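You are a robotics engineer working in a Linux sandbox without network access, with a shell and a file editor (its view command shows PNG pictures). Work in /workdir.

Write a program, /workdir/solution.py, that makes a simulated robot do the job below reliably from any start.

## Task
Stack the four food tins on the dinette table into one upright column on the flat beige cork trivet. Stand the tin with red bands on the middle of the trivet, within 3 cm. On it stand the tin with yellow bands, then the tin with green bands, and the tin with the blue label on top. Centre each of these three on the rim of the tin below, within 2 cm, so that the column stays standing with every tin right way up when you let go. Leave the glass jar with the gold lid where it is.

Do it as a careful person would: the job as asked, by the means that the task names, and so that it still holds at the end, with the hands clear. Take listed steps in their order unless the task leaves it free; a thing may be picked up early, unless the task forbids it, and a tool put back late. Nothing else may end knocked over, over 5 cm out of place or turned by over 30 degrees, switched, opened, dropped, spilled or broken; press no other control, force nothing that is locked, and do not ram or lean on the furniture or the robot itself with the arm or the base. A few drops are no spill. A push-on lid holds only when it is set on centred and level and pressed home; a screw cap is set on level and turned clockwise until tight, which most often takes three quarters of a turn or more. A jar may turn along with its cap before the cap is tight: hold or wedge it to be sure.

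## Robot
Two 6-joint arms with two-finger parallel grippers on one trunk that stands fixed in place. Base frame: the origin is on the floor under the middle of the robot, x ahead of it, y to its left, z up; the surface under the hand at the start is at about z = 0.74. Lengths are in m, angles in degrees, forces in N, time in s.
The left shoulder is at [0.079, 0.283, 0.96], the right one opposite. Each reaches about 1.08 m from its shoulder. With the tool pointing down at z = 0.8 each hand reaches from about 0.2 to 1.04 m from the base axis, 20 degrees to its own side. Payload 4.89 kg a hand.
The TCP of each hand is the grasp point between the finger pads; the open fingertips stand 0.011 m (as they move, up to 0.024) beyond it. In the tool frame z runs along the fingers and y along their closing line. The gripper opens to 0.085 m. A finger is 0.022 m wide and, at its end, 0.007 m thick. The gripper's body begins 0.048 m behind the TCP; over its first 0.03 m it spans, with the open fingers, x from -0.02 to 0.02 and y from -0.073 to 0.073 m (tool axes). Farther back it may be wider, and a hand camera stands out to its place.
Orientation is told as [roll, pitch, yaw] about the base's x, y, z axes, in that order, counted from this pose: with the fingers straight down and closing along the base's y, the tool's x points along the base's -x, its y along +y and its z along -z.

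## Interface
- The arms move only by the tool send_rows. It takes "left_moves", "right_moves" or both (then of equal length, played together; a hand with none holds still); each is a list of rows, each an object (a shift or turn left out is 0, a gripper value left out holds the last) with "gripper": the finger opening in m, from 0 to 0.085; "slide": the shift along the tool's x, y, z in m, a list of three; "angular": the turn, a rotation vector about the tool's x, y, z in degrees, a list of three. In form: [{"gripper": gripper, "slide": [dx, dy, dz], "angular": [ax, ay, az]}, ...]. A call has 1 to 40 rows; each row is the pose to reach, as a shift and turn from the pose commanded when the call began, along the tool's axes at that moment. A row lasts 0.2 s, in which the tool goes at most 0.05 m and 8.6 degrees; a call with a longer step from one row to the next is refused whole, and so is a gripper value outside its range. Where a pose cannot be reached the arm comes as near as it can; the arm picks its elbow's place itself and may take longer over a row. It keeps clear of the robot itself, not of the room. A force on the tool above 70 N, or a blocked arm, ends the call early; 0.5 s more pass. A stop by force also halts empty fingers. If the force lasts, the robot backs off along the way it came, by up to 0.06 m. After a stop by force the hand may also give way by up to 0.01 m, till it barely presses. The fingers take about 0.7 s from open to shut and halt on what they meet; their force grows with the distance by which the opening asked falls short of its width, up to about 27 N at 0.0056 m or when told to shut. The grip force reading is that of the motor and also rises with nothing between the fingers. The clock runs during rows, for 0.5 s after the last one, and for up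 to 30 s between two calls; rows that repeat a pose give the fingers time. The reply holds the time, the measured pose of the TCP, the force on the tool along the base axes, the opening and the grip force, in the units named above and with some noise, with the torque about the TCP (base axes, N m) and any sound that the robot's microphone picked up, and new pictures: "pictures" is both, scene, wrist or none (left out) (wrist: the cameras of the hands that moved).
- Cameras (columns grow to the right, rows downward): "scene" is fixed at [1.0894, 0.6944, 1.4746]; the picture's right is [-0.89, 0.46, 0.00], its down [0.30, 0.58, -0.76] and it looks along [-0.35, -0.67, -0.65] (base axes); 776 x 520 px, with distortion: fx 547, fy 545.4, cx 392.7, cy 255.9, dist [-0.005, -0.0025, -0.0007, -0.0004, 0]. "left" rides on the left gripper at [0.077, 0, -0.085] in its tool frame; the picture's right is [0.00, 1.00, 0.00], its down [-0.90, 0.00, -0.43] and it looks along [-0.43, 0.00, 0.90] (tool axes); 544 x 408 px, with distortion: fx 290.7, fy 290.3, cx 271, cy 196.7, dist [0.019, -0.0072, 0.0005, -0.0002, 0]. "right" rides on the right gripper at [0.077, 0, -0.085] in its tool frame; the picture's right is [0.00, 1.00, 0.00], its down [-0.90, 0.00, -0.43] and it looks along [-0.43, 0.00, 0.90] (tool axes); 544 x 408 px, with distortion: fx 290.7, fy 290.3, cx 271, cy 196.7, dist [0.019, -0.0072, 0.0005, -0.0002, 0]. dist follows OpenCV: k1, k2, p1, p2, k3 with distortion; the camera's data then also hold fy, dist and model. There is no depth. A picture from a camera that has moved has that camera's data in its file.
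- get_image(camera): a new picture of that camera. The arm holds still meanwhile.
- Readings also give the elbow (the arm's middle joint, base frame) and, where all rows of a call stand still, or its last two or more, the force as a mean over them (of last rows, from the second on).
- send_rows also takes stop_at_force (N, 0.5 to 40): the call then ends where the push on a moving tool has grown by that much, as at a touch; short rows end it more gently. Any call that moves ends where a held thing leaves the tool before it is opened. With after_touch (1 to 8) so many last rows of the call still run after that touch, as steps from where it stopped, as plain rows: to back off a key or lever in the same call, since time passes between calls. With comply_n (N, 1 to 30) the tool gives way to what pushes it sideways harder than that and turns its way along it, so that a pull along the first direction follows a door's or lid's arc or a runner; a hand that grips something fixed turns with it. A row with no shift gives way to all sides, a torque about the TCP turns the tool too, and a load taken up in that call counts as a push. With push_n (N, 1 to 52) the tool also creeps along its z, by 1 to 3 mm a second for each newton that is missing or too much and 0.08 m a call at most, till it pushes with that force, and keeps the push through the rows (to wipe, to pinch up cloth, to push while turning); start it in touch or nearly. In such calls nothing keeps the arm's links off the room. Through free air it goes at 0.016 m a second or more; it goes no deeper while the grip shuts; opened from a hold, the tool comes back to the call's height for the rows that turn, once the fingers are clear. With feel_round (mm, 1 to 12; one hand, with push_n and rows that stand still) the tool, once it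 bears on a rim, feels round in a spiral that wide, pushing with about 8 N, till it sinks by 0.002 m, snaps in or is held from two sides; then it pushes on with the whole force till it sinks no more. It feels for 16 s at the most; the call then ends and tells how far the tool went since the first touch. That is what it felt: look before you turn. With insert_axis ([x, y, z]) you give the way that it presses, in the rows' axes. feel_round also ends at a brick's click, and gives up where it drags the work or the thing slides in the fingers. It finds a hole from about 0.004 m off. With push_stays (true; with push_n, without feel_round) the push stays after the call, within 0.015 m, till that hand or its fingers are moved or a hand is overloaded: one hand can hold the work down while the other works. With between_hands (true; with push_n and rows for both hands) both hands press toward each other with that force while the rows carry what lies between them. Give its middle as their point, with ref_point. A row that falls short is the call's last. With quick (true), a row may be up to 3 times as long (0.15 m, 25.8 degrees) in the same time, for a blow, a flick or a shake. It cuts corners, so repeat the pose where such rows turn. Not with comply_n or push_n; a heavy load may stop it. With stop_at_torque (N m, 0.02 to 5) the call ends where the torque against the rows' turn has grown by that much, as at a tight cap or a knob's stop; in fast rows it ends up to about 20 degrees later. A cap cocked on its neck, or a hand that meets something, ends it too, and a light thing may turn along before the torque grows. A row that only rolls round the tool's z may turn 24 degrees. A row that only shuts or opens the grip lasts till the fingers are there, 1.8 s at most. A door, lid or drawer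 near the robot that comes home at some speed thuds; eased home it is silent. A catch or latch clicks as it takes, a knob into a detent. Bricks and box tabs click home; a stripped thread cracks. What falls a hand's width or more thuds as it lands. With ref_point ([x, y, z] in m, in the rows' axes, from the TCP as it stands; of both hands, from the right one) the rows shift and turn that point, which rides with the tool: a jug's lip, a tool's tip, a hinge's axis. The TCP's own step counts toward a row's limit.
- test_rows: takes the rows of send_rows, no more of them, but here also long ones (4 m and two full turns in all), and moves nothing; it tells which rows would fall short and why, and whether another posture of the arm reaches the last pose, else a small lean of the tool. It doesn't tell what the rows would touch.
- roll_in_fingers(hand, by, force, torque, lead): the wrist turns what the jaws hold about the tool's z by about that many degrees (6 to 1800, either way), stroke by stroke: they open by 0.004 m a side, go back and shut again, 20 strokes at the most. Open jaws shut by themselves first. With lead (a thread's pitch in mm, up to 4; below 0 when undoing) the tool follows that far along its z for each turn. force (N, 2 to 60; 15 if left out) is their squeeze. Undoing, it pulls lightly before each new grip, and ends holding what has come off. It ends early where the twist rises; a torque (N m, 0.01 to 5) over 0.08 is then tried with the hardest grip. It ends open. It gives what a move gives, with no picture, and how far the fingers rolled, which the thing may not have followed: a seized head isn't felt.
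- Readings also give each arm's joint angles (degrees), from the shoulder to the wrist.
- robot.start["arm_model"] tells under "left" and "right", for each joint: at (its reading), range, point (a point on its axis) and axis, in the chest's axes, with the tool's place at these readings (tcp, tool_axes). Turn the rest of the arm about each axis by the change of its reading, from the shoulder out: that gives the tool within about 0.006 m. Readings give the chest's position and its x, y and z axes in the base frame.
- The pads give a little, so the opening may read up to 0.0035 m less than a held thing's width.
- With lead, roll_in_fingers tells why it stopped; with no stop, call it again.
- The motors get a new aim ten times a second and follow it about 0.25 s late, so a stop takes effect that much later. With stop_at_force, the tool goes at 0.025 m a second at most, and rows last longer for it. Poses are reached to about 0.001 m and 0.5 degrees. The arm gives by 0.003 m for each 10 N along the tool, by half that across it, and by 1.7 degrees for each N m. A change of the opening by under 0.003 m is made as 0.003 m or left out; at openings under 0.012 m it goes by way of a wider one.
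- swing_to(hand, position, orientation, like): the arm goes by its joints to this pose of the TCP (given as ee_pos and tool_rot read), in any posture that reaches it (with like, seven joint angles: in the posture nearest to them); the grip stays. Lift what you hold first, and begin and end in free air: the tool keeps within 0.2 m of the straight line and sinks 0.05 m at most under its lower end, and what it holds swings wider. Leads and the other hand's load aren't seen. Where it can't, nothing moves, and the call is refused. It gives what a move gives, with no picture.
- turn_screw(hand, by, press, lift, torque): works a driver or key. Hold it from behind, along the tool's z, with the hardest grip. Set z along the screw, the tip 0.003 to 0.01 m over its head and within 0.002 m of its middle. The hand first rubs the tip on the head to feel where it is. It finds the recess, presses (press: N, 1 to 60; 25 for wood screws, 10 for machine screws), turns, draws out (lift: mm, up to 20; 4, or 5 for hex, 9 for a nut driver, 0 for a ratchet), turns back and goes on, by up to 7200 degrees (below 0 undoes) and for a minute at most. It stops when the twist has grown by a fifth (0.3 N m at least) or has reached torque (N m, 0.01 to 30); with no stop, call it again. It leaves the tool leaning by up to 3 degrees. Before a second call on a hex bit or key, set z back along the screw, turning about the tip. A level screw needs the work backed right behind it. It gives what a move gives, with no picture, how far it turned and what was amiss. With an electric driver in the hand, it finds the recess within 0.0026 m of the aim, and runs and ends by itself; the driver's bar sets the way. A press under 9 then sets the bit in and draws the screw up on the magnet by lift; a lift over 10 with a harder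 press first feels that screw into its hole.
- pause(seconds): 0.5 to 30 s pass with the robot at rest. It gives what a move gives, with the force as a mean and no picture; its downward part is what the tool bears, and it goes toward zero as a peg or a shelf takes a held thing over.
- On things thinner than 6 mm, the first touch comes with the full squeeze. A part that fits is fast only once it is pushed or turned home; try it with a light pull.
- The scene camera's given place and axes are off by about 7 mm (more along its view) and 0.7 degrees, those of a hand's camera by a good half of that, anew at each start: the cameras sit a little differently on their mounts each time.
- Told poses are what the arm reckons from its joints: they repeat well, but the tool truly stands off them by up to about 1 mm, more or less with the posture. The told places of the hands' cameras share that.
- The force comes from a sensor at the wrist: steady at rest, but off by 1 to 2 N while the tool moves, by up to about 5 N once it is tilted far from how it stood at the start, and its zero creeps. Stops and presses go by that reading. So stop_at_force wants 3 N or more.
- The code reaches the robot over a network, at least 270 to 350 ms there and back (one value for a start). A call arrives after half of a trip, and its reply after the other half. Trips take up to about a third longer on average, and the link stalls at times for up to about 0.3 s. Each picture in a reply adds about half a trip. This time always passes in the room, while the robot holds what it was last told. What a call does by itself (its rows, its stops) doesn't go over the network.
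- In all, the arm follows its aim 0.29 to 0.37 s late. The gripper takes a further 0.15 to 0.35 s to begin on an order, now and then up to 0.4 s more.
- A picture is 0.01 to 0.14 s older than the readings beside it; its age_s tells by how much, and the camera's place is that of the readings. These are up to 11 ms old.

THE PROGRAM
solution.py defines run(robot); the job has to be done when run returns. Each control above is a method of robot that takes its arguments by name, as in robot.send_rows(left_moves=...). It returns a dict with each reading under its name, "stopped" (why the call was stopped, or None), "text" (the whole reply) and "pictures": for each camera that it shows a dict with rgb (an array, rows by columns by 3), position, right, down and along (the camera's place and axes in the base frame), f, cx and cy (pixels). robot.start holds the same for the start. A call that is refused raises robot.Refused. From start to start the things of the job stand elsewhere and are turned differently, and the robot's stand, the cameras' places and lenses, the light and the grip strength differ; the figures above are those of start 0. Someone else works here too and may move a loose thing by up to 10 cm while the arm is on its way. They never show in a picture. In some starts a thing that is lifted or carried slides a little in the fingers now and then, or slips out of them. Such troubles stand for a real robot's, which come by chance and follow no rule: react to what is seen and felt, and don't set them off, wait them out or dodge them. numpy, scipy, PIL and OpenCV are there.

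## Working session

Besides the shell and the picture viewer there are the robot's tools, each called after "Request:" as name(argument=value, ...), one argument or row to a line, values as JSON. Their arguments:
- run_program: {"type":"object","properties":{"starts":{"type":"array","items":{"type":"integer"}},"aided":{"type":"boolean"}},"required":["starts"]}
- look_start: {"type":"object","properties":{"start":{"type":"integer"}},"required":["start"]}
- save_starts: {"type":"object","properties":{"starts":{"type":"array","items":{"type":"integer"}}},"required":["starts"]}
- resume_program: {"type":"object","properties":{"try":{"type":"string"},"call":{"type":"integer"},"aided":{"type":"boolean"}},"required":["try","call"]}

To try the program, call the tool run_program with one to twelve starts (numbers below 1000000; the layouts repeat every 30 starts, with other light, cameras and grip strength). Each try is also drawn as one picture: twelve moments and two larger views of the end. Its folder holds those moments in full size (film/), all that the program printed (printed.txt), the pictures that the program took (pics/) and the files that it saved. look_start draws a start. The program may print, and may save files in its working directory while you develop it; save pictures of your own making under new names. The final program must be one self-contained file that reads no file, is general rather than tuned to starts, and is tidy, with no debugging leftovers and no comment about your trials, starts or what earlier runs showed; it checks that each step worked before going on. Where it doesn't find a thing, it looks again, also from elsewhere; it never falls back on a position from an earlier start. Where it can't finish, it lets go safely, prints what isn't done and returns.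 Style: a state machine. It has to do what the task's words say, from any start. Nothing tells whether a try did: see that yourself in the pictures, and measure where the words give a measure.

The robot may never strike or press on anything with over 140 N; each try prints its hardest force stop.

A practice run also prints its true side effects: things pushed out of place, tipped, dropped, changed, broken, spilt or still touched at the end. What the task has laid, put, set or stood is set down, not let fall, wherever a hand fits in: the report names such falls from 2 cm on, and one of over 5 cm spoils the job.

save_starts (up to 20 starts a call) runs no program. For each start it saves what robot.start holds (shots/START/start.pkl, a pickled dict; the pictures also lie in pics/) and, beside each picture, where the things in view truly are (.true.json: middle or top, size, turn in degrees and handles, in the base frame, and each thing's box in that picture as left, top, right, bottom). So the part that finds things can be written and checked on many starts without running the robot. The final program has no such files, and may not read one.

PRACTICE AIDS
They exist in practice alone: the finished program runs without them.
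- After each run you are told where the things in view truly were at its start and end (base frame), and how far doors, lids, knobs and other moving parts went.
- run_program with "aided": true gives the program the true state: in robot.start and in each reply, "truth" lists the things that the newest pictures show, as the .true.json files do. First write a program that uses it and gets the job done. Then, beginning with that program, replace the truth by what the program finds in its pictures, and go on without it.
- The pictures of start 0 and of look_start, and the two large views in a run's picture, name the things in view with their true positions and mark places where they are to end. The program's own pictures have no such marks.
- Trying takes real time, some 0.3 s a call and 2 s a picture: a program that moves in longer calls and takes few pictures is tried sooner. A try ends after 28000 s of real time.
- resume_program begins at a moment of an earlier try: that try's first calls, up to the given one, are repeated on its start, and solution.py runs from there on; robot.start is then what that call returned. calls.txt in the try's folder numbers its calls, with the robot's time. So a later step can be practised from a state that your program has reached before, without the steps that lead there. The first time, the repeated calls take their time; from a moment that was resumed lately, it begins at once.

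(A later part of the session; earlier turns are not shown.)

```bash
cd /workdir/dev; cat motion.py
```

```text
# ---------------------------------------------------------------- arms
# A pose is [x, y, z, heading, lean, bank]. The fingers point straight down at lean 0 and ever
# more along the heading as the lean grows; bank then tips the hand sideways about the heading.

BLOCKED = 100.0
TOOL_DOWN = np.diag([-1.0, 1.0, -1.0])
HAND_BALLS = np.array(
    [[0, side * y, z, r] for side in (-1, 1) for y, z, r in
     [(0.045, 0.001, 0.013), (0.050, -0.022, 0.016), (0.054, -0.045, 0.021), (0.050, -0.070, 0.025)]]
    + [[0, 0, -0.085, 0.037], [0, 0, -0.13, 0.043], [0, 0, -0.185, 0.045], [0, 0, -0.25, 0.055],
       [0.085, 0, -0.095, 0.026], [-0.048, 0, -0.095, 0.034]])
# The angles between the fingers and a tin's axis at which it can be held.
SLANTS = np.radians([0, 10, 20, 30, 38, 44, 50, 56, 90, -90, -124, -135])
BANKS = np.radians([0, -10, 10, -18, 18])  # a lying tin can also be held from a little to one side
BACK_OFF = 0.08
LIFT = 0.035


def axes_of(poses):
    """The tool's axes, as columns."""
    ahead, left = level(poses[..., 3]), level(poses[..., 3] + np.pi / 2)
    lean, bank = poses[..., 4, None], poses[..., 5, None]
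    y, up = np.cos(bank) * left + np.sin(bank) * UP, np.cos(bank) * UP - np.sin(bank) * left
    return np.stack([-np.cos(lean) * ahead - np.sin(lean) * up, y, np.sin(lean) * ahead - np.cos(lean) * up], -1)


def shifted(poses, back=0.0, up=0.0):
    out = np.array(poses, float)
    out[..., :3] += up * UP - back * axes_of(out)[..., 2]
    return out


def ramp(value, easy, limit):
    """A cost: 0 on the easy side, rising to 1 at the limit, and over BLOCKED beyond it."""
    part = np.maximum((value - easy) / (limit - easy), 0)
    return np.where(part > 1, BLOCKED * part, part ** 2)


def gap(side, over):
    """Distance from a cylinder, given how far out of its wall and of its ends a point is."""
    return np.hypot(np.maximum(side, 0), np.maximum(over, 0)) + np.minimum(np.maximum(side, over), 0)


@dataclass
class Load:
    """A held tin's middle and axis, in the tool's axes."""
    centre: np.ndarray
    axis: np.ndarray

    @classmethod
    def seated(cls, slant):
        """A tin as deep between the fingers as it goes with its rim clear of the palm."""
        cos, sin = np.cos(slant), np.sin(slant)
        depth = TIN_H / 2 if abs(cos) < 0.1 else min(0.032, (0.04 - TIN_R * abs(sin)) / abs(cos))
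        axis = -np.array([sin, 0, cos])
        return cls(np.sign(cos) * (depth - TIN_H / 2) * axis, axis)

    @property
    def seat(self):
        """Where the fingers are on the tin: along its axis and across it."""
        return np.array([self.centre @ self.axis, np.cross(self.centre, self.axis)[1]])

    def at(self, poses):
        axes = axes_of(poses)
        return poses[..., :3] + axes @ self.centre, axes @ self.axis


GRIPS = [Load.seated(slant) for slant in SLANTS]


class Arm:
    def __init__(self, robot, side):
        self.robot, self.side = robot, side
        model = robot.start["arm_model"][side]
        joints, across = np.array(model["point"]), np.array(model["axis"][1])
        self.base = joints[0] + robot.start["chest position"]
        self.upper = np.linalg.norm(np.cross(joints[3] - joints[1], across))
        self.fore = np.linalg.norm(np.cross(joints[4] - joints[3], across))
        self.offset = (joints[5] - joints[0]) @ across
        self.wrist = abs((joints[6] - joints[5]) @ model["axis"][5])
        self.tool = (model["tcp"] - joints[5]) @ model["tool_axes"][2]
        self.camera = camera_mount(robot.start["pictures"][side])
        self.note(robot.start)

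    def note(self, reply):
        turn = Rotation.from_euler("xyz", reply[self.side + "_tool_rot"], degrees=True)
        self.position, self.axes = np.array(reply[self.side + "_ee_pos"]), turn.as_matrix() @ TOOL_DOWN
        self.width = reply[self.side + "_grip_width"]
        lean, bank = np.arctan2(-self.axes[2, 0], -self.axes[2, 2]), np.arcsin(self.axes[2, 1])
        self.pose = self.unwound(np.r_[self.position, heading_of(self.axes[:, 1]) - np.pi / 2, lean, bank])

    def is_at(self, pose, distance, angle):
        return np.linalg.norm(pose[:3] - self.position) < distance and np.abs(pose[3:] - self.pose[3:]).max() < angle

    def solids(self, camera):
        """The arm as this camera may see it; its own camera sees only the fingers."""
        centres, radii, _ = self.body(self.pose)
        return list(centres[:, None] + radii[:, None, None] * SPHERE)[:8 if camera == self.side else None]

    # -- kinematics

    def wrist_at(self, poses):
        """The wrist's hub, the heading of the arm's plane, the link to the hub and the last joint's angle."""
        axes = axes_of(poses)
        hub = poses[..., :3] - self.tool * axes[..., 2]
        plane = heading_of(hub - self.base) - np.arcsin(self.offset / np.maximum(apart(hub, self.base), 0.15))
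        link = np.cross(axes[..., 2], level(plane + np.pi / 2))
        return hub, plane, link, np.arctan2(-(axes[..., 1] * link).sum(-1), -(axes[..., 0] * link).sum(-1))

    def unwound(self, poses):
        """The same poses, with headings that run on without a jump within the last joint's range."""
        _, plane, _, roll = self.wrist_at(poses)
        poses[..., 3] = plane + roll + wrapped(poses[..., 3] - plane - roll)
        return poses

    def body(self, poses):
        """Balls (centres, radii) that hold the arm at these poses, and the cost of its posture."""
        hub, plane, link, roll = self.wrist_at(poses)
        out, across = level(plane), level(plane + np.pi / 2)
        knuckle = hub - self.wrist * unit(link)
        tip = knuckle - self.offset * across
        ahead, rise = ((tip - self.base) * out).sum(-1), tip[..., 2] - self.base[2]
        span = np.hypot(ahead, rise)
        slope = np.arctan2(rise, ahead) + np.arccos(np.clip(
            (span ** 2 + self.upper ** 2 - self.fore ** 2) / (2 * span * self.upper), -1, 1))
        elbow = self.base + self.upper * (np.cos(slope)[..., None] * out + np.sin(slope)[..., None] * UP)
        links = [(elbow + self.offset * across, 0.07), (elbow, 0.07), (tip, 0.06), (knuckle, 0.055),
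                 ((tip + knuckle) / 2, 0.045), ((hub + knuckle) / 2, 0.045)]
        links += [(elbow + k * (tip - elbow), 0.048) for k in (0.2, 0.4, 0.6, 0.8)]
        hand = poses[..., None, :3] + HAND_BALLS[:, :3] @ np.swapaxes(axes_of(poses), -1, -2)
        centres = np.concatenate([hand, np.stack([centre for centre, _ in links], -2)], -2)
        cost = (ramp(self.upper + self.fore - span, 0.04, 0.0006) + ramp(ahead, 0.28, 0.18)
                + ramp(np.abs(roll), 2.3, 2.95) + ramp(np.linalg.norm(link, axis=-1), 0.6, 0.35)
                + ramp(hub[..., 0], 0.3, 0.2) + ramp(np.abs(poses[..., 4]), 0.9, 1.25))
        return centres, np.r_[HAND_BALLS[:, 3], [radius for _, radius in links]], cost

    def strain(self, poses, cylinders, load=None):
        """The cost of each pose, from its posture and from how near it comes to things."""
        centres, radii, cost = self.body(poses)
        height = centres[..., 2]
        room = (height - radii).min(-1) - TABLE_Z + 0.008
        for x, y, low, high, radius in cylinders:
            side = np.hypot(centres[..., 0] - x, centres[..., 1] - y) - radius
            room = np.minimum(room, (gap(side, np.maximum(height - high, low - height)) - radii).min(-1))
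        cost = cost + 3 * ramp(room, 0.045, 0.005)
        if load is not None:
            middle, axis = load.at(poses)
            half, wide = half_height(axis), TIN_R + 0.03 * np.hypot(axis[..., 0], axis[..., 1])
            room = 1.2 * (middle[..., 2] - half - TABLE_Z)
            for x, y, low, high, radius in cylinders:
                over = np.maximum(middle[..., 2] - high, low - middle[..., 2]) - half
                room = np.minimum(room, gap(apart(middle, np.array([x, y])) - radius - wide, 1.2 * over))
            cost = cost + 3 * ramp(room, 0.04, 0.005)
        return cost

    # -- planning

    def holds(self, tin, cylinders, loads=GRIPS):
        """For each way to hold the tin, the cost of the easiest pose that does so, and that pose."""
        slants = np.array([np.arctan2(-load.axis[0], -load.axis[2]) for load in loads])
        at_hand = apart(tin.centre, self.position) < 0.13 and self.position[2] < tin.top + 0.15
        liked = self.pose[3] if at_hand else heading_of(tin.centre - self.base)
        tilt = np.arccos(np.clip(tin.axis[2], -1, 1))
        if tin.on_end:
            ways = [(liked + turn, np.pi * round(tilt / np.pi), 0) for turn in np.radians(np.arange(-180, 180, 10))]
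        else:
            ways = [(heading_of(side * tin.axis), side * tilt, bank) for side in (1, -1) for bank in BANKS]
        poses = np.tile(np.c_[np.zeros((len(ways), 3)), ways], (len(loads), 1, 1))
        poses[..., 4] = wrapped(slants[:, None] - poses[..., 4])
        poses[..., :3] = tin.centre - np.einsum("lhij,lj->lhi", axes_of(poses), [load.centre for load in loads])
        poses = self.unwound(poses)
        near = np.stack([poses, shifted(poses, BACK_OFF / 2), shifted(poses, BACK_OFF), shifted(poses, up=LIFT)])
        cost = self.strain(near, cylinders).max(0) + 0.1 * (poses[..., 3] - liked) ** 2
        if at_hand:
            cost += 0.3 * np.minimum(4 * np.abs(poses[..., 3:] - self.pose[3:]).sum(-1), 1)
        return cost.min(1), poses[np.arange(len(loads)), cost.argmin(1)]

    def route(self, goal, cylinders, load=None, hazard=None):
        """A smooth, clear path from here to the goal, or None. hazard(middles, feet) is a load's cost per metre."""
        random = np.random.default_rng(0)
        blend = np.stack([np.interp(np.linspace(0, 4, 41), np.arange(5), row) for row in np.eye(5)], 1)
        for _ in range(3):
            blend[1:-1] = (blend[:-2] + blend[1:-1] + blend[2:]) / 3
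        pool = np.repeat(np.linspace(self.pose, goal, 5)[None], 240, 0)
        pool[120:, 1:4, 2] = max(self.pose[2], goal[2]) + random.uniform(0, 0.3, (120, 1))
        pool[1:, 1:4, :2] += random.normal(0, 0.1, (239, 1, 2))
        for spread in (0.06, 0.04, 0.03, 0.02, 0.015, 0.01, 0.005, 0):
            paths = blend @ pool
            change = np.diff(paths, axis=1)
            steps = np.linalg.norm(change[..., :3], axis=-1)
            effort = steps + 0.05 * np.abs(change[..., 3:]).sum(-1)
            strain = self.strain(paths, cylinders, load)
            total = (effort * (1 + 2 * (strain[:, 1:] + strain[:, :-1]))).sum(1) + 10 * (steps ** 2).sum(1)
            if load is not None:
                middle, axis = load.at(paths[:, 1:])
                total += (hazard(middle, middle[..., 2] - half_height(axis)) * effort).sum(1)
            order = np.argsort(total)[:12]
            pool = np.repeat(pool[order], 12, 0)
            noise = random.normal(0, spread, (len(pool), 3, 6)) * [1, 1, 0.7, 3, 2 * (load is None), 0]
            noise[::12] = 0
            pool[:, 1:4] += noise
        strain = strain[order[0]]
        return paths[order[0]] if strain.max() < max(BLOCKED, 1.1 * strain[0], 1.1 * strain[-1]) else None

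    # -- moving

    def send(self, rows, **options):
        reply = self.robot.send_rows(**{self.side + "_moves": rows}, **options)
        self.note(reply)
        return reply

    def grip(self, width, **options):
        return self.send([{"gripper": width}], **options)

    def follow(self, path, stride, **options):
        """Go along the path by at most stride (one value, or one a leg) a row, easing in and out unless feeling."""
        path = np.vstack([self.pose, path])
        change = np.diff(path, axis=0)
        need = np.maximum(np.linalg.norm(change[:, :3], axis=1) / stride,
                          np.linalg.norm(change[:, 3:], axis=1) / np.minimum(np.multiply(4, stride), 0.12))
        marks = np.r_[0, np.cumsum(need + 1e-9)]
        pace = np.ones(int(np.ceil(marks[-1])))
        if "stop_at_force" not in options:
            pace = np.r_[np.convolve(pace, np.ones(3)), 0]
        stops = np.cumsum(pace) / pace.sum() * marks[-1]
        poses = np.stack([np.interp(stops, marks, column) for column in path.T], 1)
        for part in np.array_split(poses, -(-len(poses) // 40)):
            slides = (part[:, :3] - self.position) @ self.axes
            turns = Rotation.from_matrix(self.axes.T @ axes_of(part)).as_rotvec(degrees=True)
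            reply = self.send([{"slide": s.tolist(), "angular": t.tolist()} for s, t in zip(slides, turns)], **options)
            if reply["stopped"]:
                break
        return reply
```

```bash
cd /workdir/dev; cat job.py; cat dbg.py
```

```text
# ---------------------------------------------------------------- the job

EMPTY_STRIDE, LOADED_STRIDE = 0.04, 0.035
MOST_MOVES = 80
# Where a hand waits (the first) and where else it looks from: x, y to its own side, z, lean.
LOOKOUTS = [(0.45, 0.45, 1.24, 0.55), (0.75, 0.38, 1.20, 0.1), (0.45, 0.12, 1.24, 0.2), (0.55, 0.45, 1.05, 0.6)]
TABLE_MIDDLE = np.array([0.75, 0.0, TABLE_Z])
LEVEL_AXES = level(np.arange(8) * np.pi / 4)


def stands_on(tin, below):
    """Whether a tin stands right way up and well centred on the trivet or on another tin."""
    slack = (0.016 if below.name == "trivet" else 0.01) + sum(max(thing.doubt - 0.004, 0) for thing in (tin, below))
    return tin.upright and tin.rests_on(below) and apart(tin.centre, below.centre) < slack


def standing_on(name, below):
    return Thing(name, np.r_[below.centre[:2], below.top + TIN_H / 2])


def clearance(thing, other):
    """The level gap between two things."""
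    return min(np.hypot(a[0] - b[0], a[1] - b[1]) - a[4] - b[4] for a in thing.cylinders() for b in other.cylinders())


@dataclass
class Move:
    """One transfer of a tin: to the goal, or onto the named support wherever that then is."""
    arm: Arm
    pick: np.ndarray
    goal: Thing
    support: str = None


class Job:
    """A state machine: each state is a method that returns the next state, or None at the end."""

    def __init__(self, robot):
        self.robot, self.table = robot, Table()
        self.arms = {side: Arm(robot, side) for side in ("left", "right")}
        self.move = self.load = None
        self.least_fit = 0.0    # the score from which a picture is believed about the held tin
        self.unseated = set()   # tins that were not set down by hand where they now are
        self.moves = self.lookouts = self.approaches = self.alignments = 0
        self.trouble = ""

    def run(self):
        state = self.begin
        while state:
            try:
                state = state()
            except self.robot.Refused as refusal:
                state = None if state == self.give_up else self.failed(f"the robot refused a move ({refusal})")

    # -- states

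    def begin(self):
        views = self.views(self.robot.start["pictures"])
        for arm in self.arms.values():
            self.park(arm)
        self.table.observe(views + self.views(self.pictures()))
        return self.choose

    def survey(self):
        self.table.observe(self.views(self.pictures()))
        return self.choose

    def search(self):
        """Something is missing or seems out of reach: look again from another place."""
        lookouts = list(itertools.product(LOOKOUTS, self.arms.values()))
        if self.lookouts >= len(lookouts):
            missing = ", ".join(self.table.missing())
            return self.failed(f"could not find: {missing}" if missing else "found no way to go on with the tins")
        lookout, arm = lookouts[self.lookouts]
        self.lookouts += 1
        self.moves += 1
        self.make_room(arm)
        self.go(arm, self.outlook(arm, lookout))
        return self.survey

    def choose(self):
        """Decide from what stands where which tin to move next, and how."""
        if self.table.missing():
            return self.search
        column = self.column()
        if len(column) > len(ORDER):
            return self.finish
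        if self.moves >= MOST_MOVES:
            return self.failed("too many moves went wrong")
        self.move = self.plan(column)
        if not self.move:
            return self.search
        self.lookouts = 0
        there = self.move.arm.is_at(shifted(self.move.pick, BACK_OFF), 0.02, 0.15)
        seen = self.table.fresh[self.move.goal.name] < CLOSE
        return self.grasp if there and (seen or self.approaches > 1) else self.approach

    def approach(self):
        """Bring the open hand before the tin, and look again from there."""
        arm = self.move.arm
        self.moves += 1
        self.approaches += 1
        self.make_room(arm)
        if not self.go(arm, shifted(self.move.pick, BACK_OFF)):
            return self.withdraw
        return self.survey

    def grasp(self):
        arm, pick, tin = self.move.arm, self.move.pick, self.table.things[self.move.goal.name]
        self.approaches = self.alignments = 0
        self.moves += 1
        reply = arm.follow([shifted(pick, BACK_OFF - 0.015), pick], 0.005, stop_at_force=6, pictures="wrist")
        seen = fit(self.hand_view(arm, reply), tin, 0.005 * np.eye(3)[:2], [] if tin.on_end else [0.05 * UP])
        slip = (seen.thing.centre - tin.centre) @ arm.axes
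        print(f"grasp {tin.name} {arm.side} {np.degrees(pick[3:]).round()} {seen.score:.2f} {slip.round(4)} {bool(reply['stopped'])}")  # DEBUG
        between = arm.is_at(pick, 0.004, 0.05) and seen.margin > 0 and np.abs(slip).max() < 0.009
        if not between or not self.table.examine(seen.view, seen.thing, 2):
            arm.follow(shifted(arm.pose, BACK_OFF), 0.02)
            return self.survey
        arm.grip(0.0)
        if not self.gripping():
            arm.grip(OPEN)
            arm.follow(shifted(arm.pose, BACK_OFF), 0.02)
            return self.survey
        centre, axis = (seen.thing.centre - arm.position) @ arm.axes, tin.axis @ arm.axes
        self.load = Load(centre * [1, 0, 1], unit(axis * [1, 0, 1]))
        self.least_fit = min(0.5, 0.7 * seen.score)
        self.unseated.add(tin.name)
        del self.table.things[tin.name]
        return self.lift

    def lift(self):
        """Raise the tin a little; if it slides in the fingers, put it back to grip it anew."""
        arm, gripped = self.move.arm, self.load
        held = self.still_held(arm.follow(shifted(arm.pose, up=LIFT), 0.015, pictures="wrist"))
        return self.carry if held and np.linalg.norm(self.load.seat - gripped.seat) < 0.012 else self.recover

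    def carry(self):
        """Bring the tin over its goal, and check there how it sits in the hand and where the goal is."""
        arm = self.move.arm
        self.alignments += 1
        pose = self.placing()
        if pose is None or self.alignments == 6:
            pose = self.change_goal()
        if pose is None or self.alignments > 10:
            return self.recover
        hover = shifted(pose, up=LIFT)
        path = arm.route(hover, self.obstacles(arm), self.load, self.hazard)
        if path is None:
            return self.recover if self.change_goal() is None else self.carry
        reply = arm.follow(path, LOADED_STRIDE, pictures="both")
        if not self.still_held(reply):
            return self.recover
        if self.move.support:
            self.table.observe(self.views(self.pictures(reply)), [thing.name for thing in self.column()])
        pose = self.placing()
        return self.lower if pose is not None and arm.is_at(shifted(pose, up=LIFT), 0.012, 0.08) else self.carry

    def lower(self):
        """Feel the tin down, and check that it has come to rest at its goal."""
        arm, pose, goal = self.move.arm, self.placing(), self.move.goal
        path = [shifted(pose, up=height) for height in (0.018, 0.007, -0.011)]
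        reply = arm.follow(path, np.array([0.005, 0.005, 0.0015]), stop_at_force=4, pictures="wrist")
        if not self.still_held(reply):
            return self.recover
        tin = self.held()
        print(f"lower {tin.name} dz {arm.position[2]-pose[2]:.4f} gap {tin.bottom-goal.bottom:.4f} off {apart(tin.centre, goal.centre):.4f} tilt {np.degrees(np.arccos(min(1,tin.axis @ goal.axis))):.1f} {bool(reply['stopped'])}")  # DEBUG
        if abs(tin.bottom - goal.bottom) < 0.007 and apart(tin.centre, goal.centre) < 0.008 and tin.axis @ goal.axis > 0.99:
            return self.release
        if not self.still_held(arm.follow(shifted(arm.pose, up=0.025), 0.015, pictures="wrist")):
            return self.recover
        return self.carry

    def release(self):
        arm, tin, goal = self.move.arm, self.held(), self.move.goal
        arm.grip(OPEN)
        self.load = None
        self.unseated.discard(tin.name)
        self.table.things[tin.name] = Thing(tin.name, np.r_[tin.centre[:2], goal.centre[2]], goal.axis, 0.003)
        reply = arm.follow(shifted(arm.pose, BACK_OFF), 0.02, pictures="both")
        self.table.observe(self.views(self.pictures(reply)))
        return self.choose

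    def recover(self):
        """The tin has left the fingers, or cannot be set down as planned: free the hand and look for it."""
        self.table.tumbled[self.move.goal.name] = 0
        for thing in self.table.things.values():
            thing.doubt = max(thing.doubt, 0.007)
        self.let_go(self.move.arm)
        return self.survey

    def withdraw(self):
        """The empty hand has not got through: take it up and out of the way."""
        self.rise(self.move.arm)
        self.park(self.move.arm)
        return self.survey

    def finish(self):
        """Take the hands clear, and look once more."""
        busy = [arm for arm in self.arms.values() if not self.parked(arm)]
        if busy and all([self.park(arm) for arm in busy]):
            return self.survey
        column = self.column()
        offsets = (f"{tin.name} {1000 * apart(tin.centre, below.centre):.0f} mm" for below, tin in zip(column, column[1:]))
        print("Done: the four tins stand in one column on the trivet. Off centre: " + ", ".join(offsets) + ".")
        return None

    def give_up(self):
        left = ORDER[max(len(self.column()) - 1, 0):]
        print(f"Not done: {self.trouble}. Not known to be on the column: {', '.join(left)}.")
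        for arm in self.arms.values():
            if arm.width < OPEN - 0.004:
                self.let_go(arm)
            self.park(arm)
        return None

    def failed(self, trouble):
        self.trouble = trouble
        return self.give_up

    # -- seeing

    def pictures(self, reply=None):
        """Pictures from all cameras: those in the reply, and new ones from the others."""
        pictures = dict(reply["pictures"] or {}) if reply else {}
        for camera in ("scene", *self.arms):
            if camera not in pictures:
                pictures[camera] = self.robot.get_image(camera=camera)["pictures"][camera]
        return pictures

    def view(self, camera, picture):
        clutter = [solid for arm in self.arms.values() for solid in arm.solids(camera)]
        if camera == "scene":
            axes = np.array([picture["right"], picture["down"], picture["along"]]).T
            return View(picture, picture["position"], axes, SCENE_CAMERA_ERROR, clutter)
        arm = self.arms[camera]
        return View(picture, arm.position + arm.axes @ arm.camera[0], arm.axes @ arm.camera[1], HAND_CAMERA_ERROR, clutter)

    def views(self, pictures):
        views = [self.view(camera, picture) for camera, picture in pictures.items()]
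        for view in views if self.load else []:
            view.clutter.append(self.held().hull())
        return views

    def hand_view(self, arm, reply):
        return self.view(arm.side, (reply["pictures"] or self.robot.get_image(camera=arm.side)["pictures"])[arm.side])

    def held(self):
        return Thing(self.move.goal.name, *self.load.at(self.move.arm.pose))

    def gripping(self):
        return 0.064 < self.move.arm.width < 0.08

    def still_held(self, reply):
        """Whether the tin is still in the fingers and it can be seen how; notes how it now sits in them."""
        arm = self.move.arm
        if not self.gripping() or "left the tool" in (reply["stopped"] or ""):
            print("lost", arm.width, reply["stopped"])  # DEBUG
            return False
        seen = sight_held(self.hand_view(arm, reply), self.held(), arm.position, arm.axes)
        load = Load((seen.thing.centre - arm.position) @ arm.axes * [1, 0, 1], unit(seen.thing.axis @ arm.axes * [1, 0, 1]))
        print(f"   held {seen.score:.2f} {((load.centre-self.load.centre)*1e3).round(1)} {np.degrees(np.cross(self.load.axis, load.axis)[1]):.1f} w {arm.width} t {reply['t']}")  # DEBUG
        changed = np.linalg.norm(load.centre - self.load.centre) > 0.005 or load.axis @ self.load.axis < 0.998
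        if changed and seen.score > self.least_fit:
            self.load = load
        return seen.score > self.least_fit

    # -- planning

    def column(self):
        """The trivet and the tins that already stand on it as they should."""
        things = self.table.things
        column = [things["trivet"]] if "trivet" in things else []
        for name in ORDER:
            if not column or name not in things or name in self.unseated or not stands_on(things[name], column[-1]):
                break
            column.append(things[name])
        return column

    def obstacles(self, arm, without=()):
        names = self.table.things.keys() - {thing.name for thing in without}
        cylinders = [cylinder for name in names for cylinder in self.table.things[name].cylinders()]
        for other in self.arms.values():
            if other is not arm:
                x, y, z = shifted(self.outlook(other, LOOKOUTS[0]), 0.12)[:3]
                cylinders.append((x, y, z - 0.13, z + 0.2, 0.12))
        if len(self.table.missing()) > bool(self.load):
            cylinders.append((*TABLE_MIDDLE[:2], 0, TABLE_Z + TIN_H + TRIVET_H, 0.8))
        return cylinders

    def hazard(self, middles, feet):
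        """Carry a tin low, over the table, and neither over nor close along other things."""
        height = feet - TABLE_Z
        cost = 6 * height + 40 * np.maximum(self.table.beyond(middles), 0)
        for thing in self.table.things.values():
            if thing.name != "trivet":
                cost = cost + 20 * height * np.clip(1 - apart(middles, thing.centre) / 0.2, 0, 1)
        return cost

    def free_places(self, tin, axes, count):
        """Clear places on the table for a tin, with these axes, each with its cost; spread out and nearest first."""
        spots = grid(TABLE_MIDDLE, 0.48, 0.02)
        spots = np.vstack([spots[self.table.beyond(spots) < 0], tin.centre])
        others, distance = self.table.others(tin.name), apart(spots, tin.centre)
        cost = 20 * np.maximum(self.table.beyond(spots) + 0.03, 0)
        for other in others:
            room = np.min([np.hypot(spots[:, 0] - x, spots[:, 1] - y) - r for x, y, _, _, r in other.cylinders()], 0)
            cost += 2 * ramp(room - TIN_R, 0.08, 0.012)
        places = []
        while len(places) < count * len(axes) and cost.min() < BLOCKED:
            best = np.argmin(cost + 2 * distance)
            places += [(cost[best], Thing(tin.name, np.r_[spots[best, :2], TABLE_Z + half_height(axis)], axis))
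                       for axis in axes]
            cost[apart(spots, spots[best]) < 0.07] = np.inf
        return [(cost, place) for cost, place in places if all(clearance(place, other) > 0.01 for other in others)]

    def first_move(self, tin, goal, stops, direct, without=()):
        """The first move on a tin's easiest way to the goal, by way of these stops if need be; or None."""
        tolls, places = zip((BLOCKED, tin), (0, goal), *stops)
        arms, centres = list(self.arms.values()), np.array([place.centre for place in places])
        holds = [[arm.holds(place, self.obstacles(arm, [tin, *without])) for place in places] for arm in arms]
        cost = np.array([[cost for cost, _ in row] for row in holds])
        legs = cost[:, :, None] + cost[:, None] + 0.5 * np.minimum(np.abs(SLANTS - 0.35), 0.7)  # arm, from, to, grip
        legs += (2 + 2 * apart(centres[:, None], centres) + tolls)[..., None]
        legs[:, ~np.array([direct] + [place.upright for place in places[1:]]), 1] = BLOCKED
        legs[[self.parked(arm) for arm in arms], 0] += 0.2
        onward = np.where(np.arange(len(places)) == 1, 0, BLOCKED)
        for _ in range(3):
            onward = np.minimum(onward, (legs.min((0, 3)) + onward).min(1))
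        total = legs[:, 0] + onward[:, None]
        arm, place, grip = np.unravel_index(total.argmin(), total.shape)
        return Move(arms[arm], holds[arm][0][1][grip], places[place]) if total.min() < BLOCKED else None

    def bring(self, tin, column, without=(), away_from=None):
        """The next move for a tin: onto the column if it is due and in reach, else to a better place on the table."""
        storey = ORDER.index(tin.name)
        goal = Thing(tin.name, np.r_[column[-1].centre[:2], column[0].top + (storey + 0.5) * TIN_H])
        due = storey == len(column) - 1 and tin.upright and not away_from
        move = self.first_move(tin, goal, [], True, without) if due else None
        if move:
            move.support = column[-1].name
            return move
        stops = [(cost + (5 * ramp(apart(place.centre, away_from.centre), 0.3, 0.1) if away_from else 0), place)
                 for cost, place in self.free_places(tin, [UP, *LEVEL_AXES], 18)
                 if place.axis @ tin.axis < 0.9 or apart(place.centre, tin.centre) > 0.05]
        return self.first_move(tin, goal, stops, False, without)

    def plan(self, column):
        """The next move: clear the top of the column, stand up what has fallen, or build on."""
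        loose = [self.table.things[name] for name in ORDER[len(column) - 1:]]
        goal = standing_on(loose[0].name, column[-1])
        in_the_way = [tin for tin in loose if tin is not loose[0] and tin.top > goal.bottom and clearance(tin, goal) < 0.005
                      or any(tin.bottom > other.top - 0.01 and clearance(tin, other) < 0 for other in loose)]
        wanted = sorted(in_the_way, key=lambda tin: -tin.top) or [tin for tin in loose if not tin.upright] or loose[:1]
        for tin in wanted:
            move = self.bring(tin, column)
            if move:
                return move
        tin = wanted[0]
        groups = [[other] for other in loose if other is not tin]
        groups += [column[:rest:-1] for rest in reversed(range(len(column) - 1)) if not tin.upright]
        moves = (self.bring(tin, column, group) and self.bring(group[0], column, away_from=tin) for group in groups)
        return next(filter(None, moves), None)

    def placing(self):
        """The pose in which the held tin is at its goal, or None."""
        move = self.move
        if move.support:
            if move.support not in self.table.things or not self.column() or self.column()[-1].name != move.support:
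                return None
            move.goal = standing_on(move.goal.name, self.table.things[move.support])
        (cost,), (pose,) = move.arm.holds(move.goal, self.obstacles(move.arm), [self.load])
        return pose if cost < BLOCKED else None

    def change_goal(self):
        """Make a free place on the table the held tin's goal; returns the pose for it, or None."""
        self.move.support = None
        for axes in ([UP], LEVEL_AXES):
            for _, self.move.goal in self.free_places(self.held(), axes, 8):
                pose = self.placing()
                if pose is not None:
                    return pose
        return None

    # -- moving

    def go(self, arm, pose):
        """Take the empty hand to a pose; tells whether it got there."""
        if not arm.is_at(pose, 0.002, 0.01):
            path = arm.route(pose, self.obstacles(arm))
            if path is not None:
                arm.follow(path, EMPTY_STRIDE)
        return arm.is_at(pose, 0.01, 0.05)

    @staticmethod
    def outlook(arm, lookout):
        position = np.array(lookout[:3]) * [1, np.sign(arm.base[1]), 1]
        return arm.unwound(np.r_[position, heading_of(TABLE_MIDDLE - position), lookout[3], 0])

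    def parked(self, arm):
        return arm.is_at(self.outlook(arm, LOOKOUTS[0]), 0.03, 0.2)

    def park(self, arm):
        return self.parked(arm) or self.go(arm, self.outlook(arm, LOOKOUTS[0]))

    def make_room(self, arm):
        for other in self.arms.values():
            if other is not arm:
                self.park(other)

    def rise(self, arm):
        """Take the hand straight up, as far as the arm reaches."""
        poses = np.array([shifted(arm.pose, up=height) for height in np.linspace(0, 0.08, 9)])
        arm.follow(poses[np.flatnonzero(np.r_[True, arm.body(poses[1:])[2] < BLOCKED])[-1]], 0.02)

    def let_go(self, arm):
        """Free the hand; what is still between the fingers is first lowered onto a clear part of the table."""
        arm.note(self.robot.pause(seconds=0.7))
        if 0.045 < arm.width < OPEN - 0.004:
            if self.load and any(clearance(self.held(), other) < 0 for other in self.table.things.values()):
                self.carry_clear(arm)
            arm.follow(shifted(arm.pose, up=min(TABLE_Z + 0.03 - arm.position[2], 0)), 0.003, stop_at_force=4)
            arm.grip(OPEN)
            arm.follow(shifted(arm.pose, BACK_OFF), 0.02)
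        else:
            self.rise(arm)
            arm.grip(OPEN)
        self.load = None

    def carry_clear(self, arm):
        """Take the held tin over a free place, with room for it to hang lower than it seems to."""
        pose = self.change_goal()
        if pose is not None:
            load = Load(self.load.centre - 0.025 * UP @ arm.axes, self.load.axis)
            path = arm.route(shifted(pose, up=2 * LIFT), self.obstacles(arm), load, self.hazard)
            if path is not None:
                arm.follow(path, LOADED_STRIDE)


def run(robot):
    Job(robot).run()


import pickle as _pk, copy as _cp, time as _tm, builtins as _b
def print(*a):
    line = " ".join(map(str, a)); open("dbg.txt", "a").write(line + "\n")
    if line.startswith(("Done", "Not done", "lost", "Traceback")): _b.print(line[:200])
_vi = View.__init__
def _init(self, picture, *a, **k):
    _vi(self, picture, *a, **k); self.meta = {q: picture[q] for q in ("f", "fy", "cx", "cy", "dist") if q in picture}
View.__init__ = _init
View.__getstate__ = lambda v: (dict(v.meta, rgb=cv2.imencode(".png", v.rgb.astype(np.uint8))[1]), v.position, v.axes, v.error, v.clutter)
def _set(v, s): s[0]["rgb"] = cv2.imdecode(s[0]["rgb"], 1); View.__init__(v, *s)
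View.__setstate__ = _set
def _show(t): return f"{t.name[:2]}={','.join(map(str, (t.centre*1e3).round().astype(int)))}{'' if t.upright or t.name == 'trivet' else t.axis.round(2)}~{t.doubt*1e3:.0f}"
_n, _calls = [0], [0]
_obs = Table.observe
def _observe(self, views, names=NAMES):
    _n[0] += 1
    plain = lambda th: {n: (t.centre, t.axis, t.doubt) for n, t in th.items()}
    if _n[0] < 60: _pk.dump(dict(views=[v.__getstate__() for v in views], things=plain(self.things), tumbled=dict(self.tumbled), visited=self.visited, names=names), open(f"obs{_n[0]:03d}.pkl", "wb"))
    _obs(self, views, names)
    print(f"  obs{_n[0]}", *[_show(self.things[n]) + f"/{self.fresh.get(n, 0)*1e3:.0f}" if n in self.things else n.upper() + "?" for n in NAMES if n in names], {k: round(float(v), 1) for k, v in self.tumbled.items()} or "")
Table.observe = _observe
def _wrap(name):
    f = getattr(Job, name)
    def g(self):
        t = _tm.process_time(); r = f(self); m = self.move
        extra = f"{m.goal.name} {m.arm.side} {np.degrees(m.pick[3:]).round()} -> {m.support or _show(m.goal)}" if m and name in ("choose",) else ""
        print(f"[{name} {_tm.process_time()-t:.1f}s] {extra}")
        return r
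    setattr(Job, name, g)
for _s in "begin search choose approach lift carry recover withdraw finish".split(): _wrap(_s)
_MODEL = {'left': {'at': [-8.01, 11.29, 0.0, 86.04, 97.38, 89.99, -7.97], 'range': [[-170.0, 170.0], [-95.0, 112.0], [0.0, 0.0], [2.0, 164.0], [-66.0, 273.0], [-170.0, 170.0], [-175.0, 175.0]], 'point': [[0.06, 0.42, 0.0], [0.0792, 0.2833, 0.0], [0.0792, 0.2833, 0.0], [0.1434, 0.4247, 0.4168], [0.5284, 0.4788, 0.3668], [0.5461, 0.3531, 0.3668], [0.6452, 0.367, 0.2669]], 'axis': [[0.0, 0.0, -1.0], [-0.1393, 0.9902, 0.0], [0.0, 0.0, 0.0], [-0.1393, 0.9902, 0.0], [0.1393, -0.9902, 0.0], [0.9902, 0.1393, 0.0009], [-0.0009, 0.0001, 1.0]], 'slides': [False, False, False, False, False, False, False], 'tcp': [0.6453, 0.367, 0.1248], 'tool_axes': [[-1.0, -0.0007, -0.0009], [-0.0007, 1.0, -0.0001], [0.0009, -0.0001, -1.0]]}, 'right': {'at': [20.21, 11.51, 0.0, 85.64, 97.21, 89.84, 20.17], 'range': [[-170.0, 170.0], [-95.0, 112.0], [0.0, 0.0], [2.0, 164.0], [-66.0, 273.0], [-170.0, 170.0], [-175.0, 175.0]], 'point': [[0.06, -0.42, 0.0], [0.0123, -0.2905, 0.0], [0.0123, -0.2905, 0.0], [0.1372, -0.3841, 0.4164], [0.5022, -0.2498, 0.3676], [0.4584, -0.1306, 0.3676], [0.5522, -0.0958, 0.2677]], 'axis': [[0.0, 0.0, 1.0], [-0.3454, 0.9385, 0.0], [0.0, 0.0, 0.0], [-0.3454, 0.9385, 0.0], [0.3454, -0.9385, 0.0], [-0.9385, -0.3454, -0.0009], [-0.0001, 0.0029, -1.0]], 'slides': [False, False, False, False, False, False, False], 'tcp': [0.5522, -0.0954, 0.1257], 'tool_axes': [[-1.0, -0.0006, 0.0001], [-0.0006, 1.0, 0.0029], [-0.0001, 0.0029, -1.0]]}}
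_run = run
def run(robot):
    st = robot.start
    if st["t"] > 1:
        st.setdefault("arm_model", _MODEL)
        st["pictures"] = {c: robot.get_image(camera=c)["pictures"][c] for c in ("scene", "left", "right")}
    _run(robot)
```

Request:
run_program(
  starts=[91,92,93,94,95,96,97,98,99,100,101,102],
)

```text
start 91: the program ran to its end; ended at 373 s after 144 calls; force stops 0; side effects: none; picture: runs/013_start91/film.png
truly, at the start (base frame, m): tomatoes tin middle [0.561, 0.059, 0.795], turned 176.0 degrees; cork trivet middle [0.886, 0.003, 0.746], turned 133.0 degrees; sweetcorn tin middle [0.708, -0.001, 0.795], turned 53.0 degrees; pears tin middle [0.779, 0.135, 0.795], turned 141.0 degrees; chowder tin middle [0.95, 0.187, 0.795], turned -48.0 degrees
truly, at the end (base frame, m): tomatoes tin middle [0.885, -0.001, 0.807], turned -174.0 degrees; cork trivet middle [0.886, 0.003, 0.746], turned 133.0 degrees; sweetcorn tin middle [0.885, 0.0, 0.917], turned -47.0 degrees; pears tin middle [0.884, 0.0, 1.027], turned 136.0 degrees; chowder tin middle [0.884, 0.0, 1.137], turned -77.0 degrees
lost 0.0357 stopped in row 6 (right hand): the held thing left the tool; the commanded pose is now the measured one
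lost 0.0288 stopped in row 6 (right hand): the held thing left the tool; the commanded pose is now the measured one
lost 0.0585 stopped in row 12 (right hand): the held thing left the tool; the commanded pose is now the measured one
lost 0.0549 stopped in row 6 (right hand): the held thing left the tool; the commanded pose is now the measured one
Done: the four tins stand in one column on the trivet. Off centre: red 0 mm, yellow 1 mm, green 2 mm, blue 0 mm.

start 92: the program ran to its end; ended at 183 s after 61 calls; force stops 0; side effects: none; picture: runs/013_start92/film.png
truly, at the start (base frame, m): tomatoes tin middle [0.465, 0.062, 0.795], turned 97.0 degrees; cork trivet middle [0.734, -0.007, 0.746], turned 136.0 degrees; sweetcorn tin middle [0.743, -0.19, 0.795], turned -114.0 degrees; pears tin middle [0.588, 0.163, 0.795], turned -91.0 degrees; chowder tin middle [0.882, 0.013, 0.795], turned -1.0 degrees; marmalade jar middle [0.785, 0.085, 0.79], turned -45.0 degrees
truly, at the end (base frame, m): tomatoes tin middle [0.732, -0.009, 0.807], turned 88.0 degrees; cork trivet middle [0.734, -0.007, 0.746], turned 136.0 degrees; sweetcorn tin middle [0.732, -0.009, 0.917], turned -102.0 degrees; pears tin middle [0.731, -0.009, 1.027], turned -108.0 degrees; chowder tin middle [0.73, -0.01, 1.137], turned -67.0 degrees
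Done: the four tins stand in one column on the trivet. Off centre: red 1 mm, yellow 1 mm, green 1 mm, blue 2 mm.

start 93: the program ran to its end; ended at 186 s after 63 calls; force stops 0; side effects: none; picture: runs/013_start93/film.png
truly, at the start (base frame, m): tomatoes tin middle [0.524, 0.158, 0.795], turned -8.0 degrees; cork trivet middle [0.801, -0.022, 0.746], turned 12.0 degrees; sweetcorn tin middle [0.931, -0.091, 0.795], turned 81.0 degrees; pears tin middle [0.738, 0.38, 0.795], turned -80.0 degrees; chowder tin middle [1.033, 0.039, 0.795], turned -38.0 degrees
truly, at the end (base frame, m): tomatoes tin middle [0.798, -0.021, 0.807], turned -7.0 degrees; cork trivet middle [0.801, -0.022, 0.746], turned 12.0 degrees; sweetcorn tin middle [0.798, -0.022, 0.917], turned 94.0 degrees; pears tin middle [0.797, -0.022, 1.027], turned -104.0 degrees; chowder tin middle [0.799, -0.022, 1.137], turned -48.0 degrees
Done: the four tins stand in one column on the trivet. Off centre: red 2 mm, yellow 2 mm, green 1 mm, blue 0 mm.

start 94: the program ran to its end; ended at 180 s after 61 calls; force stops 0; side effects: none; picture: runs/013_start94/film.png
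truly, at the start (base frame, m): tomatoes tin middle [0.731, 0.115, 0.795], turned -31.0 degrees; cork trivet middle [0.807, -0.148, 0.746], turned -36.0 degrees; sweetcorn tin middle [0.861, 0.041, 0.795], turned -167.0 degrees; pears tin middle [0.752, 0.351, 0.795], turned -83.0 degrees; chowder tin middle [0.992, -0.013, 0.795], turned 160.0 degrees
truly, at the end (base frame, m): tomatoes tin middle [0.808, -0.148, 0.807], turned -43.0 degrees; cork trivet middle [0.807, -0.148, 0.746], turned -36.0 degrees; sweetcorn tin middle [0.809, -0.148, 0.917], turned -178.0 degrees; pears tin middle [0.81, -0.148, 1.027], turned -115.0 degrees; chowder tin middle [0.81, -0.148, 1.137], turned 147.0 degrees
Done: the four tins stand in one column on the trivet. Off centre: red 2 mm, yellow 1 mm, green 1 mm, blue 0 mm.

start 95: the program ran to its end; ended at 202 s after 56 calls; force stops 0; side effects: none; picture: runs/013_start95/film.png
truly, at the start (base frame, m): tomatoes tin middle [0.549, 0.176, 0.795], turned 19.0 degrees; cork trivet middle [0.628, -0.004, 0.746], turned 66.0 degrees; sweetcorn tin middle [0.89, -0.162, 0.795], turned -33.0 degrees; pears tin middle [0.735, 0.118, 0.795], turned 121.0 degrees; chowder tin middle [1.021, -0.004, 0.795], turned 158.0 degrees; marmalade jar middle [0.83, 0.231, 0.79], turned -45.0 degrees
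truly, at the end (base frame, m): tomatoes tin middle [0.592, 0.044, 0.803], turned -1.0 degrees; cork trivet middle [0.63, -0.008, 0.746], turned 64.0 degrees; sweetcorn tin middle [0.89, -0.162, 0.795], turned -33.0 degrees; pears tin middle [0.735, 0.118, 0.795], turned 121.0 degrees; chowder tin middle [1.021, -0.004, 0.795], turned 158.0 degrees
lost 0.0397 stopped in row 9 (left hand): the held thing left the tool; the commanded pose is now the measured one
Not done: could not find: red. Not known to be on the column: red, yellow, green, blue.

start 96: the program ran to its end; ended at 182 s after 62 calls; force stops 0; side effects: none; picture: runs/013_start96/film.png
truly, at the start (base frame, m): tomatoes tin middle [0.636, 0.266, 0.795], turned 30.0 degrees; cork trivet middle [0.661, 0.046, 0.746], turned 167.0 degrees; sweetcorn tin middle [0.735, -0.158, 0.795], turned 88.0 degrees; pears tin middle [0.766, 0.333, 0.795], turned 120.0 degrees; chowder tin middle [0.951, 0.009, 0.795], turned 99.0 degrees
truly, at the end (base frame, m): tomatoes tin middle [0.662, 0.045, 0.807], turned 12.0 degrees; cork trivet middle [0.661, 0.046, 0.746], turned 167.0 degrees; sweetcorn tin middle [0.662, 0.044, 0.917], turned 97.0 degrees; pears tin middle [0.662, 0.045, 1.027], turned 95.0 degrees; chowder tin middle [0.661, 0.046, 1.137], turned 111.0 degrees
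Done: the four tins stand in one column on the trivet. Off centre: red 0 mm, yellow 0 mm, green 1 mm, blue 1 mm.

start 97: the program ran to its end; ended at 177 s after 62 calls; force stops 0; side effects: none; picture: runs/013_start97/film.png
truly, at the start (base frame, m): tomatoes tin middle [0.628, -0.102, 0.795], turned 163.0 degrees; cork trivet middle [0.537, 0.034, 0.746], turned -154.0 degrees; sweetcorn tin middle [0.941, -0.268, 0.795], turned -61.0 degrees; pears tin middle [0.725, 0.162, 0.795], turned -32.0 degrees; chowder tin middle [0.934, -0.049, 0.795], turned 28.0 degrees
truly, at the end (base frame, m): tomatoes tin middle [0.539, 0.033, 0.807], turned 167.0 degrees; cork trivet middle [0.537, 0.034, 0.746], turned -154.0 degrees; sweetcorn tin middle [0.54, 0.033, 0.917], turned -29.0 degrees; pears tin middle [0.539, 0.032, 1.027], turned -89.0 degrees; chowder tin middle [0.539, 0.032, 1.137], turned 48.0 degrees
Done: the four tins stand in one column on the trivet. Off centre: red 2 mm, yellow 1 mm, green 1 mm, blue 0 mm.

start 98: the program ran to its end; ended at 208 s after 64 calls; force stops 0; side effects: none; picture: runs/013_start98/film.png
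truly, at the start (base frame, m): tomatoes tin middle [0.643, -0.146, 0.795], turned 79.0 degrees; cork trivet middle [0.595, 0.002, 0.746], turned -165.0 degrees; sweetcorn tin middle [0.968, -0.282, 0.795], turned 60.0 degrees; pears tin middle [0.757, 0.057, 0.795], turned 82.0 degrees; chowder tin middle [0.87, -0.078, 0.795], turned -5.0 degrees; marmalade jar middle [0.872, 0.101, 0.79], turned -45.0 degrees
truly, at the end (base frame, m): tomatoes tin middle [0.596, 0.002, 0.807], turned 85.0 degrees; cork trivet middle [0.595, 0.002, 0.746], turned -165.0 degrees; sweetcorn tin middle [0.596, 0.002, 0.917], turned 89.0 degrees; pears tin middle [0.596, 0.001, 1.027], turned 62.0 degrees; chowder tin middle [0.596, 0.001, 1.137], turned 11.0 degrees
Done: the four tins stand in one column on the trivet. Off centre: red 0 mm, yellow 0 mm, green 2 mm, blue 1 mm.

start 99: the program ran to its end; ended at 178 s after 62 calls; force stops 0; side effects: none; picture: runs/013_start99/film.png
truly, at the start (base frame, m): tomatoes tin middle [0.487, -0.055, 0.795], turned 174.0 degrees; cork trivet middle [0.716, -0.227, 0.746], turned -66.0 degrees; sweetcorn tin middle [0.815, -0.392, 0.795], turned -67.0 degrees; pears tin middle [0.619, 0.041, 0.795], turned 83.0 degrees; chowder tin middle [0.856, -0.289, 0.795], turned 147.0 degrees; marmalade jar middle [0.828, -0.013, 0.79], turned -45.0 degrees
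truly, at the end (base frame, m): tomatoes tin middle [0.715, -0.224, 0.807], turned 177.0 degrees; cork trivet middle [0.716, -0.227, 0.746], turned -66.0 degrees; sweetcorn tin middle [0.714, -0.223, 0.917], turned -103.0 degrees; pears tin middle [0.713, -0.223, 1.027], turned 60.0 degrees; chowder tin middle [0.713, -0.224, 1.137], turned 84.0 degrees
Done: the four tins stand in one column on the trivet. Off centre: red 2 mm, yellow 1 mm, green 1 mm, blue 0 mm.

start 100: the program ran to its end; ended at 179 s after 62 calls; force stops 0; side effects: none; picture: runs/013_start100/film.png
truly, at the start (base frame, m): tomatoes tin middle [0.431, 0.127, 0.795], turned -33.0 degrees; cork trivet middle [0.585, 0.086, 0.746], turned -2.0 degrees; sweetcorn tin middle [0.767, -0.062, 0.795], turned -27.0 degrees; pears tin middle [0.66, 0.322, 0.795], turned 151.0 degrees; chowder tin middle [0.85, 0.156, 0.795], turned 172.0 degrees
truly, at the end (base frame, m): tomatoes tin middle [0.582, 0.086, 0.807], turned -38.0 degrees; cork trivet middle [0.585, 0.086, 0.746], turned -2.0 degrees; sweetcorn tin middle [0.582, 0.086, 0.917], turned -11.0 degrees; pears tin middle [0.583, 0.087, 1.027], turned 124.0 degrees; chowder tin middle [0.583, 0.087, 1.137], turned 68.0 degrees
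Done: the four tins stand in one column on the trivet. Off centre: red 0 mm, yellow 3 mm, green 2 mm, blue 1 mm.

start 101: the program ran to its end; ended at 177 s after 62 calls; force stops 0; side effects: none; picture: runs/013_start101/film.png
truly, at the start (base frame, m): tomatoes tin middle [0.659, 0.037, 0.795], turned -89.0 degrees; cork trivet middle [0.568, -0.095, 0.746], turned 64.0 degrees; sweetcorn tin middle [0.759, -0.125, 0.795], turned -61.0 degrees; pears tin middle [0.671, 0.228, 0.795], turned -73.0 degrees; chowder tin middle [0.956, -0.028, 0.795], turned -7.0 degrees; marmalade jar middle [0.842, 0.148, 0.79], turned -45.0 degrees
truly, at the end (base frame, m): tomatoes tin middle [0.564, -0.094, 0.807], turned -101.0 degrees; cork trivet middle [0.568, -0.095, 0.746], turned 64.0 degrees; sweetcorn tin middle [0.563, -0.093, 0.917], turned -69.0 degrees; pears tin middle [0.562, -0.093, 1.027], turned -109.0 degrees; chowder tin middle [0.561, -0.092, 1.137], turned -3.0 degrees
Done: the four tins stand in one column on the trivet. Off centre: red 1 mm, yellow 2 mm, green 0 mm, blue 1 mm.

start 102: the program ran to its end; ended at 215 s after 63 calls; force stops 0; side effects: none; picture: runs/013_start102/film.png
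truly, at the start (base frame, m): tomatoes tin middle [0.574, -0.064, 0.795], turned -33.0 degrees; cork trivet middle [0.836, 0.012, 0.746], turned -82.0 degrees; sweetcorn tin middle [1.001, -0.172, 0.795], turned 28.0 degrees; pears tin middle [0.644, 0.211, 0.795], turned 85.0 degrees; chowder tin middle [0.979, 0.096, 0.795], turned 80.0 degrees
truly, at the end (base frame, m): tomatoes tin middle [0.836, 0.013, 0.807], turned -18.0 degrees; cork trivet middle [0.836, 0.012, 0.746], turned -82.0 degrees; sweetcorn tin middle [0.838, 0.014, 0.917], turned 43.0 degrees; pears tin middle [0.837, 0.015, 1.027], turned 66.0 degrees; chowder tin middle [0.837, 0.013, 1.137], turned 82.0 degrees
Done: the four tins stand in one column on the trivet. Off centre: red 1 mm, yellow 0 mm, green 0 mm, blue 1 mm.
```

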